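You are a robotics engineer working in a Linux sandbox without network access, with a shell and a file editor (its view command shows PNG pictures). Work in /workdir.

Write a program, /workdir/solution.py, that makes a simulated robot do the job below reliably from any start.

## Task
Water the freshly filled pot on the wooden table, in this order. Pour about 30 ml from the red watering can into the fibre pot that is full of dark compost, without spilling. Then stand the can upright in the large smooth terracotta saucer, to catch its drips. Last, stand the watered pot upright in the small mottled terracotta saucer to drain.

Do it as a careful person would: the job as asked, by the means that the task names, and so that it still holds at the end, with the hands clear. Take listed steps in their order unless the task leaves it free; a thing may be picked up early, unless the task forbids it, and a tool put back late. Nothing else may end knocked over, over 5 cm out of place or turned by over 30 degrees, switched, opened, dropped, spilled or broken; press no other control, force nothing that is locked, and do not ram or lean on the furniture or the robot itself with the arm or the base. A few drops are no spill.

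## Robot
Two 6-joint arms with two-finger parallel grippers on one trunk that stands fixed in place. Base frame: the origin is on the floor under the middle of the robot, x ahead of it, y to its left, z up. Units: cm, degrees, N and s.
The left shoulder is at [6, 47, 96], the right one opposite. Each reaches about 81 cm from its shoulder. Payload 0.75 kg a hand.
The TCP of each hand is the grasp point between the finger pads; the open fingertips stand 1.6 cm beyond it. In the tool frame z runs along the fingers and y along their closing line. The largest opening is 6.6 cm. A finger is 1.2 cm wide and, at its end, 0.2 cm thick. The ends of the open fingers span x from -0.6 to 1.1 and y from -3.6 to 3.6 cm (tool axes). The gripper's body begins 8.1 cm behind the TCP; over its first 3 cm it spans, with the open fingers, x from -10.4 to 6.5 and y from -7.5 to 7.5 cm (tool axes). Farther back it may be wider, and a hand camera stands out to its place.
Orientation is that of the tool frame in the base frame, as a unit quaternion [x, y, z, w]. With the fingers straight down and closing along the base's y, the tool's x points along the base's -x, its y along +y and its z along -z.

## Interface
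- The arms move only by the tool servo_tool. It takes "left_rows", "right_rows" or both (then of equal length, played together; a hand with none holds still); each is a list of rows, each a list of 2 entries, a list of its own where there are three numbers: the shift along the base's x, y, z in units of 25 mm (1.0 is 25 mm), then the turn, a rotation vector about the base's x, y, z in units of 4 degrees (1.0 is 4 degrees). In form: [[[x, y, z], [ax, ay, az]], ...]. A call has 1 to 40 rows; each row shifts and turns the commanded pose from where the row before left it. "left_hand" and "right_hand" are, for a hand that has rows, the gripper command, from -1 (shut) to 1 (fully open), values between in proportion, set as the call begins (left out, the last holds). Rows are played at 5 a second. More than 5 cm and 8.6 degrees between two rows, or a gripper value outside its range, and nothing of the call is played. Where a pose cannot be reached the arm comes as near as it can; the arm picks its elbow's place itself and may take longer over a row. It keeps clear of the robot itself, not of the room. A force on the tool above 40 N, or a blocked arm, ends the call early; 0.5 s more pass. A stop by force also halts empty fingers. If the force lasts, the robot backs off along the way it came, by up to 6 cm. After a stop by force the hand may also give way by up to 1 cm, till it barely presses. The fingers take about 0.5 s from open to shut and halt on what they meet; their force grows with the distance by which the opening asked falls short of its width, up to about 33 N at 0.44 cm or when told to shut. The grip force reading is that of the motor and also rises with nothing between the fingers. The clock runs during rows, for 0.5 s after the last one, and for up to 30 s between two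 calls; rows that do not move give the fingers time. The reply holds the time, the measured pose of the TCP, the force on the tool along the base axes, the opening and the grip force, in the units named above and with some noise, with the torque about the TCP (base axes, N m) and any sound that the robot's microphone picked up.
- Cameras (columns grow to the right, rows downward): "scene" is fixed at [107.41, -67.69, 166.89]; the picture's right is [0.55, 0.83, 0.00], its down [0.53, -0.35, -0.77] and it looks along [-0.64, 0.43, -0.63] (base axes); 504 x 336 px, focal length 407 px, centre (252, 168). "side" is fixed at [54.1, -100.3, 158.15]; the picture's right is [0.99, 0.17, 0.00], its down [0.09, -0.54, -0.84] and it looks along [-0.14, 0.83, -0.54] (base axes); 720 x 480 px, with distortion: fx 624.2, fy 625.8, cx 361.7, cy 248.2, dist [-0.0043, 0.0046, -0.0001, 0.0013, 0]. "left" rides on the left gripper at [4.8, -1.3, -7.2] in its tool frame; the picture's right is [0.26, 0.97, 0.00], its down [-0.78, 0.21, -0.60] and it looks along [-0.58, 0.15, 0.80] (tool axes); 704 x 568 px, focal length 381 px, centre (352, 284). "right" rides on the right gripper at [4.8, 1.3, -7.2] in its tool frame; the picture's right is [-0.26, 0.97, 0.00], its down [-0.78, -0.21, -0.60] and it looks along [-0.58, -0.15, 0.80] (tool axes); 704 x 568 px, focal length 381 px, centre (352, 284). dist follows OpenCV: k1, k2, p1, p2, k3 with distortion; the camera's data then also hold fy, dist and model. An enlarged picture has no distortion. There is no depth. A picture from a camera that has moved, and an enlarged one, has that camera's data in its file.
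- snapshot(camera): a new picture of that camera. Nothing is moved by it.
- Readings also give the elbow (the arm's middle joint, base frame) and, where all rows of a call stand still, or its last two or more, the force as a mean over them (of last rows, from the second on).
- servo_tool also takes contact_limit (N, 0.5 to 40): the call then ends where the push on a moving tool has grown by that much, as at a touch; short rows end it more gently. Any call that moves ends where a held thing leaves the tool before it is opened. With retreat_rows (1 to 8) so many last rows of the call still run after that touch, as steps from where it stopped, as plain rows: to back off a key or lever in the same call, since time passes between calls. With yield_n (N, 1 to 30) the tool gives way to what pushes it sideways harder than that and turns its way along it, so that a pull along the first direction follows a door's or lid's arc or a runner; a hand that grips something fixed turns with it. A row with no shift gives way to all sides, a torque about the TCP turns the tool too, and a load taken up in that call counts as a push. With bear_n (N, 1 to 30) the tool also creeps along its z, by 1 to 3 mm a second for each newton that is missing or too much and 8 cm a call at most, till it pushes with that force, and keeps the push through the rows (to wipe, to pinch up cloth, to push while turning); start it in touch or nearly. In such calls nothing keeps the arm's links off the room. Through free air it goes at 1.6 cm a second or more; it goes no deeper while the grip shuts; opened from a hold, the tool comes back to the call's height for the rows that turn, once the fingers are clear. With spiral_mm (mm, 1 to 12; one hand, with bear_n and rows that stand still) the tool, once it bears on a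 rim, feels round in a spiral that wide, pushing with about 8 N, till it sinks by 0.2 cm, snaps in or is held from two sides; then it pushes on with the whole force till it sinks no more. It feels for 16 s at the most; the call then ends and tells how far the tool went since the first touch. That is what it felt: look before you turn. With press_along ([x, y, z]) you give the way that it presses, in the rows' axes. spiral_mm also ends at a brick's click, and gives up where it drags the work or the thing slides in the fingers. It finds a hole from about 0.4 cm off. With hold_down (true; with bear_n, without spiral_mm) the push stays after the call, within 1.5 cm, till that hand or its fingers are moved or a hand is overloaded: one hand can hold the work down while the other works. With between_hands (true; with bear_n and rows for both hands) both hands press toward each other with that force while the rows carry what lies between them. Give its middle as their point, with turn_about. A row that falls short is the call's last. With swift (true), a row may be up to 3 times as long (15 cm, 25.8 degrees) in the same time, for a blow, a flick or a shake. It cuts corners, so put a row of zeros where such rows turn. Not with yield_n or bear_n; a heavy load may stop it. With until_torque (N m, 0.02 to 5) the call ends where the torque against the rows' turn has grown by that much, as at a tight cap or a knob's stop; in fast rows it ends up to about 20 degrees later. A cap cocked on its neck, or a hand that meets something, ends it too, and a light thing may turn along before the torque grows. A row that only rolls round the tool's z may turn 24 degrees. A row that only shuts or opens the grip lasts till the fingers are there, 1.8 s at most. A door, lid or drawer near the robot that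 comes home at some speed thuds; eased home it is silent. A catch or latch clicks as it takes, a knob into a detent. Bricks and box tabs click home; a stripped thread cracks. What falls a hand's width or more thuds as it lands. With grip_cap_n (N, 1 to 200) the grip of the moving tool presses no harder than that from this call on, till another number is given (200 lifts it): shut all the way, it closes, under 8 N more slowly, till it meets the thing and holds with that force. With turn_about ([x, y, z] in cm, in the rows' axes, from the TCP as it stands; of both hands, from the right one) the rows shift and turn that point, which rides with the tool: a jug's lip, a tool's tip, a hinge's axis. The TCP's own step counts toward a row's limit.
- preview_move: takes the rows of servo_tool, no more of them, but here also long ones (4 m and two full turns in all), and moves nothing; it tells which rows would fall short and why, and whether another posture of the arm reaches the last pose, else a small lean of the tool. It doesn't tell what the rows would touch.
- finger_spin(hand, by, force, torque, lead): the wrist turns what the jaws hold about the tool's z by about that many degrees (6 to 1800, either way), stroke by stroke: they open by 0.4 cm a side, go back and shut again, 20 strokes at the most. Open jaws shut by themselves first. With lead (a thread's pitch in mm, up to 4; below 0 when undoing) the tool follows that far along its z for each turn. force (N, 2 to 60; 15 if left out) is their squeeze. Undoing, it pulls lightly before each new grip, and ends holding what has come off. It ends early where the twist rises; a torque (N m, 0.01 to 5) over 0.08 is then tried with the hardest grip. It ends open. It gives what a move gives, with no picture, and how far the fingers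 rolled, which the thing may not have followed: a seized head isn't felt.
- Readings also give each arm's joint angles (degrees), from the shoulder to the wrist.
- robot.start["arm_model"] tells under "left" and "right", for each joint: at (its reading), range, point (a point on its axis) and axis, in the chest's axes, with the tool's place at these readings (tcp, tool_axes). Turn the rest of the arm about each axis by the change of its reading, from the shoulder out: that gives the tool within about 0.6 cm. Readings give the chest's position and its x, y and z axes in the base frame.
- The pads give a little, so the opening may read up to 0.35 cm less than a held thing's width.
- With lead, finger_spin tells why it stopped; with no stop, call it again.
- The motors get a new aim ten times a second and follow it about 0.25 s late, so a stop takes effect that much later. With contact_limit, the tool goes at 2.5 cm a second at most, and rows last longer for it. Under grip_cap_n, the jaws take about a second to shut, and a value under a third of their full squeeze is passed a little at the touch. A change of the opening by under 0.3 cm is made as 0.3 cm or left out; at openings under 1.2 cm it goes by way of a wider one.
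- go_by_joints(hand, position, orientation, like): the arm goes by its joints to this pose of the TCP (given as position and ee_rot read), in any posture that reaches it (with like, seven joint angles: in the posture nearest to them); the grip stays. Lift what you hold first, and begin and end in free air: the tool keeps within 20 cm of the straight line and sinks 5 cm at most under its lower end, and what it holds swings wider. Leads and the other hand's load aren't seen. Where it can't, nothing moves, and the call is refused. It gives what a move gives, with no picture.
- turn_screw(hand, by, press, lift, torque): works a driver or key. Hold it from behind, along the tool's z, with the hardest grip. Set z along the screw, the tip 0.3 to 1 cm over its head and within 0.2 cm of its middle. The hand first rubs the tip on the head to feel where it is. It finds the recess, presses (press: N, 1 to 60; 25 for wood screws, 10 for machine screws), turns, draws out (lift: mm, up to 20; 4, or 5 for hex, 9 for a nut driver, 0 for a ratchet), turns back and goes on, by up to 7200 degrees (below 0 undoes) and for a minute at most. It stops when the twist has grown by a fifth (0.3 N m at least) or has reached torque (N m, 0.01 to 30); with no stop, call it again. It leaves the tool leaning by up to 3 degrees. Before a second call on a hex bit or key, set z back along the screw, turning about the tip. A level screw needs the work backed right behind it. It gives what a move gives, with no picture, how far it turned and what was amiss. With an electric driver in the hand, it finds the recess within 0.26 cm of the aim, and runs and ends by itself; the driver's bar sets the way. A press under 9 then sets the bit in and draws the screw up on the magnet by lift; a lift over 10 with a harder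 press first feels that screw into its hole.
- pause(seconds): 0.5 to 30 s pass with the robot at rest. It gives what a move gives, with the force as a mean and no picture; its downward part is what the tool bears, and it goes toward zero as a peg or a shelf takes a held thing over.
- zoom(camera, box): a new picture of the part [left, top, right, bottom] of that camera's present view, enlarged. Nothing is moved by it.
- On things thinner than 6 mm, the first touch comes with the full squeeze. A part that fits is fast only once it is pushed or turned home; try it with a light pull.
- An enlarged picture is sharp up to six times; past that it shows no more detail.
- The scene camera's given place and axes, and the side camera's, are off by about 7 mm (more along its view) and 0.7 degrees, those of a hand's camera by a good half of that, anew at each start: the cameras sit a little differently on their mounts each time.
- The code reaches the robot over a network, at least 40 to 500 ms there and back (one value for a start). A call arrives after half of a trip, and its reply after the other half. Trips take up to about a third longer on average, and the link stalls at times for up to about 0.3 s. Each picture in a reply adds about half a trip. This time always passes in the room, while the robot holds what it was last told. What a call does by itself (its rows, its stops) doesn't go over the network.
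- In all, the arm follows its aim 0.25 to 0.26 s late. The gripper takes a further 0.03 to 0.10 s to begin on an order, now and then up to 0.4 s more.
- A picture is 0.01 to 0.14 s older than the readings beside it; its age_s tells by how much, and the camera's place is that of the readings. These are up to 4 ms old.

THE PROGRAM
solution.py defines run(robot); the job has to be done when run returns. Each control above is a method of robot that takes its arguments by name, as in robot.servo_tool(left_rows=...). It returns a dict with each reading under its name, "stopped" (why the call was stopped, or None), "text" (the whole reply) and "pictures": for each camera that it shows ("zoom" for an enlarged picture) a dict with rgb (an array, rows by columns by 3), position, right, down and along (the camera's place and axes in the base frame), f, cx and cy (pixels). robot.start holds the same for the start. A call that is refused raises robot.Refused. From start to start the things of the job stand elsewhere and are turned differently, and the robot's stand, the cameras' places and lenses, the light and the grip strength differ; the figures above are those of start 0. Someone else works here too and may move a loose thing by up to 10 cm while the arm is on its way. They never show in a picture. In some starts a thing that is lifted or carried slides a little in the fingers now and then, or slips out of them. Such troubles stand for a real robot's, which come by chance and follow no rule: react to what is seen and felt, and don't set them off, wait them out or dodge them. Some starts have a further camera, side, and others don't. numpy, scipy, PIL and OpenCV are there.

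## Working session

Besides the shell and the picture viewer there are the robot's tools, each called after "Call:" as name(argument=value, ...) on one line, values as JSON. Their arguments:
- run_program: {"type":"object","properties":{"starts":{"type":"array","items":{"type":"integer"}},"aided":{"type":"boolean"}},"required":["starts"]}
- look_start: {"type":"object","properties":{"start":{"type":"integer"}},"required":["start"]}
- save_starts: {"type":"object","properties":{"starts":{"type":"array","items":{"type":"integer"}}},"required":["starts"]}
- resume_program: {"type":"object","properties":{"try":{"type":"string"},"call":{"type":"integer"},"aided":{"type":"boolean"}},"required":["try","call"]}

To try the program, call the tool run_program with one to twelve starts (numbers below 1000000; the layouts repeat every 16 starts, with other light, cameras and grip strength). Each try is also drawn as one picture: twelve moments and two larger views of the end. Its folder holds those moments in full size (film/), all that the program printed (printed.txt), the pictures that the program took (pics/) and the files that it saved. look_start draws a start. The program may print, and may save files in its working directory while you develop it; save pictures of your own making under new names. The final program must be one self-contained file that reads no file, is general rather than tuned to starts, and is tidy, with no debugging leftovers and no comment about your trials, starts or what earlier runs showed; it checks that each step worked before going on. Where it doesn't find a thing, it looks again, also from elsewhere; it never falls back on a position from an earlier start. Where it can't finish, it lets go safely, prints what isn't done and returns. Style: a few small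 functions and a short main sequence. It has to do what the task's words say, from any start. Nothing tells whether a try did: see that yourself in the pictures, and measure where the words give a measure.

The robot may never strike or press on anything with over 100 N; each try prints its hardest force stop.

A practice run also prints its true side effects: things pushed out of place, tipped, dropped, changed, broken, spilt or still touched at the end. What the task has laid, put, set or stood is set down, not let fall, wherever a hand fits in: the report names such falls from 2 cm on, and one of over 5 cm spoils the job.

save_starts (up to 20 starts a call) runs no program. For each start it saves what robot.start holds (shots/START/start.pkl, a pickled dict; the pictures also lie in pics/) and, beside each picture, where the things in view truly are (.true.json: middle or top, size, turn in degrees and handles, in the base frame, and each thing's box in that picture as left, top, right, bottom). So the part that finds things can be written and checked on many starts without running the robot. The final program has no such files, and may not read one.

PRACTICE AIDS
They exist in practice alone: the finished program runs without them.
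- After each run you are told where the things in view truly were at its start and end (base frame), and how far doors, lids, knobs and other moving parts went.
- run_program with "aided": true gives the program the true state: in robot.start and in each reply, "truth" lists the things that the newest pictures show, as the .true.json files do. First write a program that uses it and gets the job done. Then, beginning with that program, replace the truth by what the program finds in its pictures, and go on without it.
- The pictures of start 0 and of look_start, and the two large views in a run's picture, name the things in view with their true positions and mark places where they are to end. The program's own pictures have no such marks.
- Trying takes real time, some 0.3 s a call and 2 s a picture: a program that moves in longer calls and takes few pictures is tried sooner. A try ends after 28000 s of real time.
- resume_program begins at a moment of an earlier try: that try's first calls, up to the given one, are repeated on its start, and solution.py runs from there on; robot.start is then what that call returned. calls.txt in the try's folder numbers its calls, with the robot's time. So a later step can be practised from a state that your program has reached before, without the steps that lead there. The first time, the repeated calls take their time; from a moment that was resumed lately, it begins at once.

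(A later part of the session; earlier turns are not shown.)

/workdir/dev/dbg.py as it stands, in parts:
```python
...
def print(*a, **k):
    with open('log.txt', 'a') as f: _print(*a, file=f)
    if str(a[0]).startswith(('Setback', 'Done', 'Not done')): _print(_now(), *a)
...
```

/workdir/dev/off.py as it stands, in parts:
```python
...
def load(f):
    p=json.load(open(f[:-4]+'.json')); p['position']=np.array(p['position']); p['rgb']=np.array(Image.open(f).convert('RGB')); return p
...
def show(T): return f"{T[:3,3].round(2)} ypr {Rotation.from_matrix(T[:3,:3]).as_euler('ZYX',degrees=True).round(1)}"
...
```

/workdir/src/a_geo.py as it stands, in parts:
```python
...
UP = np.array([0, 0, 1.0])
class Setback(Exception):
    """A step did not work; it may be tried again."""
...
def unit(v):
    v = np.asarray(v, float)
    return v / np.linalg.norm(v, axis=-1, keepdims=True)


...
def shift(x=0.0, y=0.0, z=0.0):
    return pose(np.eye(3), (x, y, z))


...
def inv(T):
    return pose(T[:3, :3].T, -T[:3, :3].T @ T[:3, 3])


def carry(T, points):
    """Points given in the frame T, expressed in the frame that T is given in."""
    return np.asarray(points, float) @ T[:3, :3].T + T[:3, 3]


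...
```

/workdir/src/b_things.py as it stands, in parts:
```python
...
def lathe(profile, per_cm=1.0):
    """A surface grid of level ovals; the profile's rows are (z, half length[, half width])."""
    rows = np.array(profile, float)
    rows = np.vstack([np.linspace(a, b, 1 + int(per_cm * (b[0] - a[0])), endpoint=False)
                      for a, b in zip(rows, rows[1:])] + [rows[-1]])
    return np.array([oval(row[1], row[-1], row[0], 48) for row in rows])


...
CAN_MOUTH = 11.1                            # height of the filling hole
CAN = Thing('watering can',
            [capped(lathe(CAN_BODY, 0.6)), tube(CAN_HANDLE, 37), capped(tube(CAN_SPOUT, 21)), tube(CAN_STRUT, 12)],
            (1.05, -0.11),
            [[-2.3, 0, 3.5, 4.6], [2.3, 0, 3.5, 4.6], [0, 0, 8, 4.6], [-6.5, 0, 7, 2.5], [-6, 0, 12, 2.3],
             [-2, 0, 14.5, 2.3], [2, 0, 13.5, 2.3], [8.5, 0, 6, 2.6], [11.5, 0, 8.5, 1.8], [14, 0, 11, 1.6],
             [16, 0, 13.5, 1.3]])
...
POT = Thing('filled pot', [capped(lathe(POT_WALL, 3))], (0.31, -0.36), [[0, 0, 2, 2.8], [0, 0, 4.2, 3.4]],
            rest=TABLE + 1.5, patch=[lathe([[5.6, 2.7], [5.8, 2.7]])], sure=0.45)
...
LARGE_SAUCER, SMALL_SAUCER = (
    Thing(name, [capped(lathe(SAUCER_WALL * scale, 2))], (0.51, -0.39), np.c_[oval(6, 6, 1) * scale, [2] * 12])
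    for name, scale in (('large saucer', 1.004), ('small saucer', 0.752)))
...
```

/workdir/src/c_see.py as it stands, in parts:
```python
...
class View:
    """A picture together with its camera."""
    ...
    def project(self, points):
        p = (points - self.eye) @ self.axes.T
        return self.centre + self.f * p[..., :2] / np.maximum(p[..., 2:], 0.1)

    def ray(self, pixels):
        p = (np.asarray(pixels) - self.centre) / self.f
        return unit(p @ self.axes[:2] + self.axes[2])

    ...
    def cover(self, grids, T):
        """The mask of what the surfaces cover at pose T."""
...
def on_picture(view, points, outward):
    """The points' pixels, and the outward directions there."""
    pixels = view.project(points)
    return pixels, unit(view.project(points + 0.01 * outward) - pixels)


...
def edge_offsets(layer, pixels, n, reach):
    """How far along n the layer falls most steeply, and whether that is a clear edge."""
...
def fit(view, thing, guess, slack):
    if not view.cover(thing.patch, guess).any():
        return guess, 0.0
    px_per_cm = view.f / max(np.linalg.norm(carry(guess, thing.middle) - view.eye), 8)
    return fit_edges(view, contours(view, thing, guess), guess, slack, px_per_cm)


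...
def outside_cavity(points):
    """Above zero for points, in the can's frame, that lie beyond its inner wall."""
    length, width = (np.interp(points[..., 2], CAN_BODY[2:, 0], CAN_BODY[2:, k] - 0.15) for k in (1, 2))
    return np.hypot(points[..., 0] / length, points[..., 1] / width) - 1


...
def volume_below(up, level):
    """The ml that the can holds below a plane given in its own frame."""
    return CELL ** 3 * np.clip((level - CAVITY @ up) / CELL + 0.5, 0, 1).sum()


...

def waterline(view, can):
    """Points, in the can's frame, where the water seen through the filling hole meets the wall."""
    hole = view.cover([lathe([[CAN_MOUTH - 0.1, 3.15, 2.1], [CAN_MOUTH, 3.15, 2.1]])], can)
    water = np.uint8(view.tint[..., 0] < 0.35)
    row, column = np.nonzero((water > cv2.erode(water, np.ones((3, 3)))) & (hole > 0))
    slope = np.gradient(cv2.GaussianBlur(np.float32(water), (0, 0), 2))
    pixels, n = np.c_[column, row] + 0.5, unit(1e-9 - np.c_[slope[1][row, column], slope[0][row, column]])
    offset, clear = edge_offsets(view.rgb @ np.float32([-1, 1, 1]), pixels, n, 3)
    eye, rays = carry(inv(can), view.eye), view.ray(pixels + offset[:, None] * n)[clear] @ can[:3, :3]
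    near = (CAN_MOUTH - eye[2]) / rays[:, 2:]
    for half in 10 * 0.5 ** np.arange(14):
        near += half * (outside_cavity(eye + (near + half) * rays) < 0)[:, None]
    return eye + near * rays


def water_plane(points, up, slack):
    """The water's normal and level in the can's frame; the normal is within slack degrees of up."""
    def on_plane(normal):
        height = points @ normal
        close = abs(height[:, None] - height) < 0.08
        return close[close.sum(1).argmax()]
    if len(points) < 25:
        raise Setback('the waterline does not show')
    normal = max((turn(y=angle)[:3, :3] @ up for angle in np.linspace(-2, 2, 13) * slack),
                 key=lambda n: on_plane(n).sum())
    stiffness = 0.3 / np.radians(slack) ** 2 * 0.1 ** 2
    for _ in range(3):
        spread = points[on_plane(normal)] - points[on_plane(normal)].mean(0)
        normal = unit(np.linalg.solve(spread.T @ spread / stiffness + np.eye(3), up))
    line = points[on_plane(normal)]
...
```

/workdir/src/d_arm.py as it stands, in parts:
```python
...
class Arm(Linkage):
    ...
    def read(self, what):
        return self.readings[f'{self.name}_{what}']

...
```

View /workdir/my/a.png

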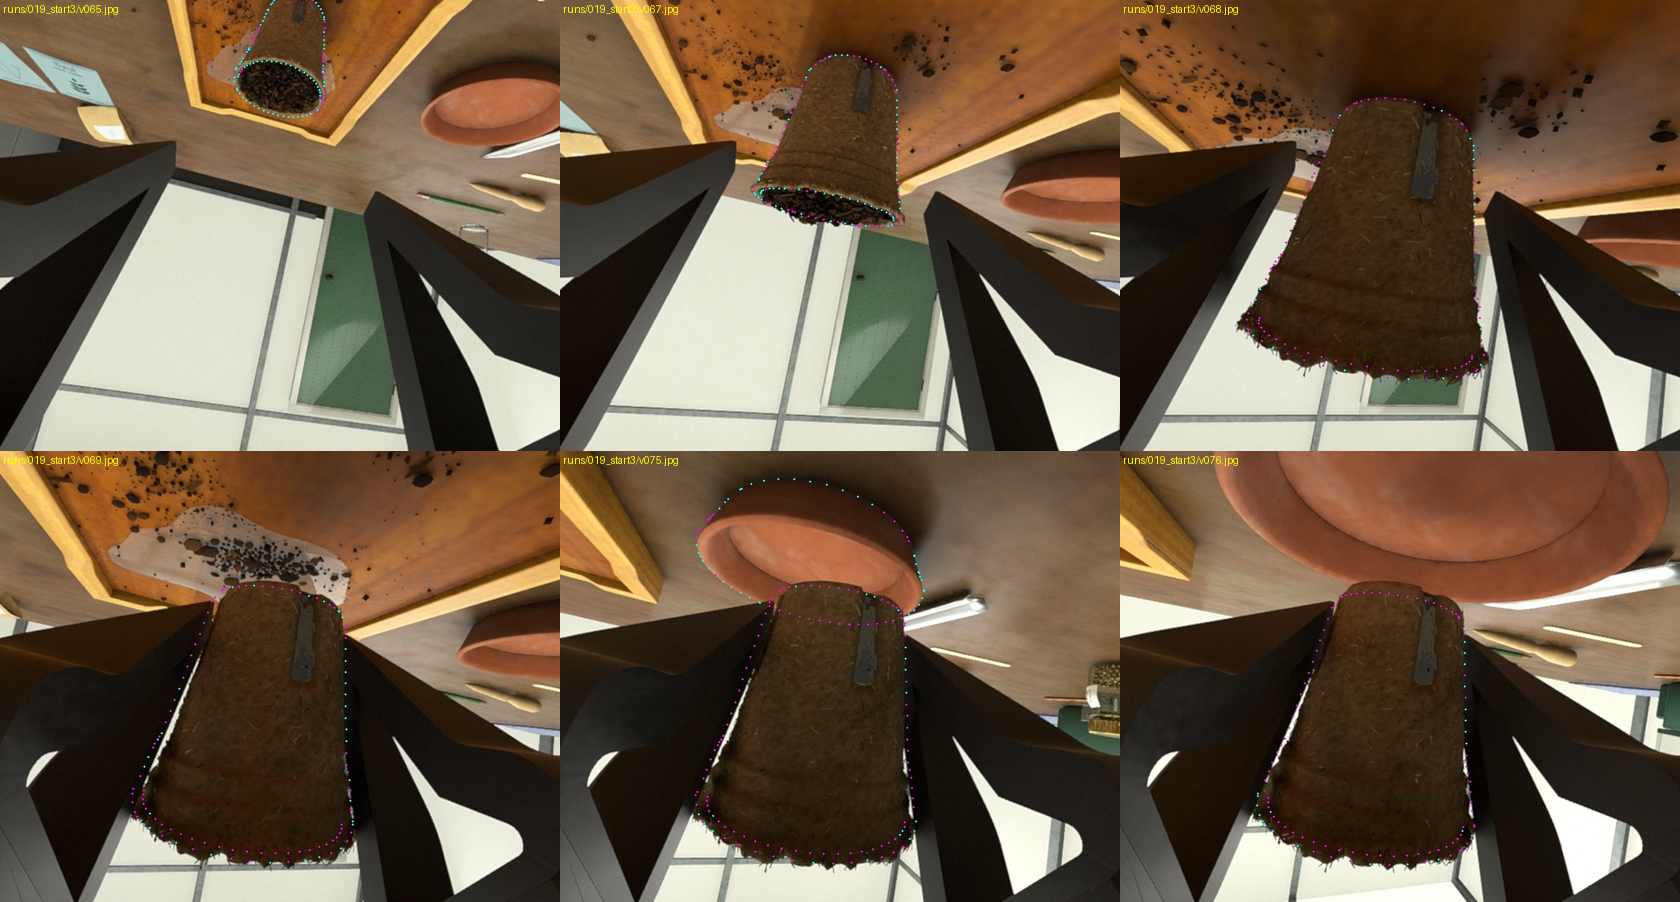

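```bash
cd /workdir; python3 - <<'E'
p='/workdir/src/c_see.py'; s=open(p).read()
s=s.replace("""    pixels = view.project(points)
    return pixels, unit(view.project(points + 0.01 * outward) - pixels)
""","""    return view.project(points), unit(outward @ view.axes[:2].T)
""")
a=s.index("def waterline(view, can):")
s=s[:a]+'''def waterline(view, can):
    """Points, in the can's frame, where the water seen through the filling hole meets the far wall."""
    hole = view.cover([lathe([[CAN_MOUTH - 0.1, 3.2, 2.15], [CAN_MOUTH, 3.2, 2.15]])], can)
    handle = cv2.dilate(view.cover([CAN.surfaces[1][0]], can), np.ones((7, 7)))
    water = np.uint8(view.tint[..., 0] < 0.35)
    row, column = np.nonzero((water > cv2.erode(water, np.ones((3, 3)))) & (hole > handle))
    slope = np.gradient(cv2.GaussianBlur(np.float32(water), (0, 0), 2))
    pixels, n = np.c_[column, row] + 0.5, unit(1e-9 - np.c_[slope[1][row, column], slope[0][row, column]])
    offset, clear = edge_offsets(view.rgb @ np.float32([-1, 1, 1]), pixels, n, 3)
    eye = carry(inv(can), view.eye)
    clear &= n @ unit(view.axes[:2] @ can[:3, 1]) * -np.sign(eye[1]) > 0.75
    rays = view.ray(pixels + offset[:, None] * n)[clear] @ can[:3, :3]
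    near = (CAN_MOUTH - eye[2]) / rays[:, 2:]
    for half in 10 * 0.5 ** np.arange(14):
        near += half * (outside_cavity(eye + (near + half) * rays) < 0)[:, None]
    return eye + near * rays


def water_volume(view, can, up):
    """The ml in the can, by its waterline."""
    normal = up @ can[:3, :3]
    heights = waterline(view, can) @ normal
    alike = abs(heights[:, None] - heights) < 0.2
    if alike.sum(1).max(initial=0) < 12:
        raise Setback('the waterline does not show')
    return volume_below(normal, heights[alike[alike.sum(1).argmax()]].mean())


'''
open(p,'w').write(s)
E
cat >> dev/off.py <<'E'
def saved(run,n):
    p=pickle.load(open(f'/workdir/runs/{run}/v{n:03d}.pkl','rb')); p['rgb']=np.array(Image.open(f'/workdir/runs/{run}/v{n:03d}_raw.png').convert('RGB')); v=View(p)
    L=[e for e in pickle.load(open(f'/workdir/runs/{run}/log.pkl','rb')) if e[0]==n]; v.eye=L[0][4]; v.raw=p['rgb']
    by={t.name:t for t in (CAN,POT,LARGE_SAUCER,SMALL_SAUCER)}
    return v,{by[e[1]]:(e[2],e[3]) for e in L}
E
cat > dev/t18.py <<'E'
exec(open('dev/off.py').read())
import matplotlib; matplotlib.use('Agg'); import matplotlib.pyplot as plt
E
cat > dev/t18.py <<'E'
exec(open('dev/off.py').read())
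ims=[]
for n in [21,22,23,24,25,26,31,32,33,38,39,40,41,42,43,44,45,46,47,48,49,50,51,52,53,54]:
    v,L=saved('019_start3',n); C,sc=fit(v,CAN,L[CAN][1],(2,2,2,6,6,6)); P0=shift(*L[POT][1][:3,3]); P,s2=fit(v,POT,P0,(2,2,2,6,6,6))
    X=waterline(v,C); e=carry(inv(C),v.eye)-[0,0,11.1]; out=[]
    for up in (UP,unit([.035,0,1]),unit([0,-.035,1])):
        try: out.append(round(water_volume(v,C,up),1))
        except Setback: out.append(None)
    h=X@C[2,:3]
    print(n,'lat %.0f fwd %.0f'%(np.degrees(np.arctan2(e[1],e[2])),np.degrees(np.arctan2(e[0],e[2]))),show(C)[-24:],len(X),'x',X[:,0].min().round(1) if len(X) else 0,X[:,0].max().round(1) if len(X) else 0,'sd %.2f'%h.std(),*out,'pot',show(P),round(s2,2))
    if n in (21,22,26,31,33,38,40,44):
        u=v.project(carry(C,[0,0,11.1])).astype(int); im=cv2.resize(v.raw[u[1]-60:u[1]+60,u[0]-50:u[0]+50],None,fx=4,fy=4,interpolation=cv2.INTER_CUBIC)
        for a in v.project(carry(C,X)): cv2.circle(im,tuple(((a-u+[50,60])*4).astype(int)),1,(0,255,255),-1)
        ims.append(im)
Image.fromarray(np.vstack([np.hstack(ims[:4]),np.hstack(ims[4:])])).save('my/a.png')
E
python3 dev/t18.py 2>&1 | grep -v Warn
```

```text
21 lat 25 fwd 7 72] ypr [-1.5 14.4  1.6] 77 x -4.3 1.4 sd 1.10 250.8 245.8 259.6 pot [59.11  6.62 87.18] ypr [0.  0.7 1.1] 0.68
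22 lat 17 fwd -4 46] ypr [-5.  23.3 -4.5] 3 x -1.0 -0.9 sd 0.05 None None None pot [58.96  6.78 87.93] ypr [ 0.  -1.4  0.6] 0.68
23 lat 27 fwd -23 51] ypr [-6.6 36.7 -1.3] 48 x -0.9 4.6 sd 0.82 222.2 222.6 231.7 pot [59.02  6.78 87.73] ypr [ 0.  -0.7  1.6] 0.73
24 lat 19 fwd -5 55] ypr [-5.8 24.9 -1.8] 20 x -0.7 1.1 sd 0.33 213.3 213.4 223.9 pot [59.11  6.71 87.5 ] ypr [-0.  -1.9  1.5] 0.75
25 lat 21 fwd -12 43] ypr [-7.  28.9 -2.4] 54 x -1.0 4.2 sd 0.07 217.8 224.8 227.9 pot [59.13  6.7  87.48] ypr [-0.  -1.6  1.8] 0.81
26 lat 24 fwd -8 58] ypr [-5.  26.3  1.9] 60 x -2.3 3.8 sd 0.97 216.1 222.2 226.4 pot [59.12  6.69 87.47] ypr [-0.  -1.5  1.7] 0.77
31 lat 30 fwd 17 74] ypr [-4.  13.2  1.5] 80 x -4.3 0.9 sd 0.04 208.4 203.0 216.9 pot [59.07  6.45 87.15] ypr [-0.  -0.9  1.9] 0.77
32 lat 20 fwd 3 82] ypr [-6.6 25.5 -2.5] 62 x -2.5 0.9 sd 1.24 210.5 207.5 220.8 pot [59.04  6.45 87.18] ypr [-0.  -1.   1.9] 0.74
33 lat 17 fwd -0 3 ] ypr [-7.3 27.8 -3.9] 13 x -1.9 -1.1 sd 0.40 None None None pot [59.06  6.44 87.17] ypr [-0.  -1.1  1.8] 0.79
38 lat 25 fwd 0 37] ypr [-3.2 14.1  0.9] 56 x -1.5 2.8 sd 1.20 215.1 216.1 224.7 pot [59.16  6.61 87.42] ypr [-0.  -0.7  1.7] 0.75
39 lat 24 fwd -11 31] ypr [-2.9 24.5  2.6] 44 x -1.4 4.0 sd 0.62 214.3 221.8 224.0 pot [59.16  6.67 87.56] ypr [-0.  -1.4  2.1] 0.7
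40 lat 25 fwd -14 52] ypr [-2.3 26.6  3.7] 46 x -2.0 4.2 sd 0.56 215.8 223.5 225.3 pot [59.15  6.72 87.68] ypr [-0.  -2.3  2.1] 0.75
41 lat 19 fwd -13 39] ypr [-4.6 25.7 -1. ] 20 x -0.7 4.2 sd 0.07 218.0 223.2 227.1 pot [59.19  6.68 87.49] ypr [-0.  -1.4  2.1] 0.76
42 lat 26 fwd -13 25] ypr [-1.6 26.1  4.5] 44 x -2.1 4.1 sd 0.64 218.6 228.1 228.2 pot [59.19  6.78 87.69] ypr [-0.1 -2.6  2.4] 0.73
43 lat 26 fwd -13 27] ypr [-1.6 26.1  4.5] 49 x -2.2 4.2 sd 0.68 216.4 225.6 226.0 pot [59.18  6.77 87.71] ypr [-0.  -2.7  2.2] 0.74
44 lat 26 fwd -13 28] ypr [-1.5 26.1  4.5] 49 x -2.2 4.2 sd 0.68 217.2 226.9 226.8 pot [59.2   6.77 87.67] ypr [-0.1 -2.8  2.2] 0.7
45 lat 24 fwd -12 33] ypr [-2.1 25.3  2.7] 44 x -1.1 4.1 sd 0.47 216.7 225.0 226.1 pot [59.1   6.67 87.62] ypr [-0.  -1.5  1.7] 0.75
46 lat 24 fwd -12 33] ypr [-2.1 25.3  2.7] 43 x -1.1 4.1 sd 0.48 215.8 224.2 225.3 pot [59.09  6.68 87.63] ypr [-0.  -1.5  1.9] 0.71
47 lat 24 fwd -12 29] ypr [-2.  25.3  2.7] 42 x -1.0 4.1 sd 0.39 214.3 222.8 223.8 pot [59.14  6.71 87.59] ypr [-0.  -2.   2.2] 0.72
48 lat 24 fwd -12 3 ] ypr [-2.  25.4  2.7] 43 x -1.0 4.1 sd 0.43 213.2 221.7 222.7 pot [59.13  6.67 87.54] ypr [-0.  -1.6  2. ] 0.73
49 lat 24 fwd -12 29] ypr [-1.7 25.6  2.8] 44 x -1.1 4.1 sd 0.53 203.0 211.6 212.4 pot [59.16  6.64 87.61] ypr [-0.  -2.   1.6] 0.73
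50 lat 24 fwd -12 3 ] ypr [-1.7 25.6  2.8] 44 x -1.1 4.1 sd 0.53 203.3 212.0 212.7 pot [59.15  6.65 87.6 ] ypr [-0.  -1.8  1.9] 0.7
51 lat 24 fwd -12 38] ypr [-1.5 25.8  2.8] 45 x -1.1 4.1 sd 0.55 192.7 201.3 202.2 pot [59.14  6.67 87.6 ] ypr [-0.  -1.7  2.2] 0.7
52 lat 24 fwd -12 38] ypr [-1.5 25.8  2.8] 46 x -1.1 4.2 sd 0.54 192.9 201.4 202.4 pot [59.15  6.63 87.56] ypr [-0.  -1.8  1.9] 0.72
53 lat 24 fwd -12 28] ypr [-1.1 26.1  3. ] 44 x -1.0 4.2 sd 0.56 189.2 198.1 198.5 pot [59.16  6.7  87.66] ypr [-0.  -2.3  2.2] 0.75
54 lat 24 fwd -12 29] ypr [-1.  26.1  3. ] 45 x -1.0 4.2 sd 0.59 188.9 197.9 198.2 pot [59.17  6.68 87.64] ypr [-0.  -2.2  2.1] 0.74
```

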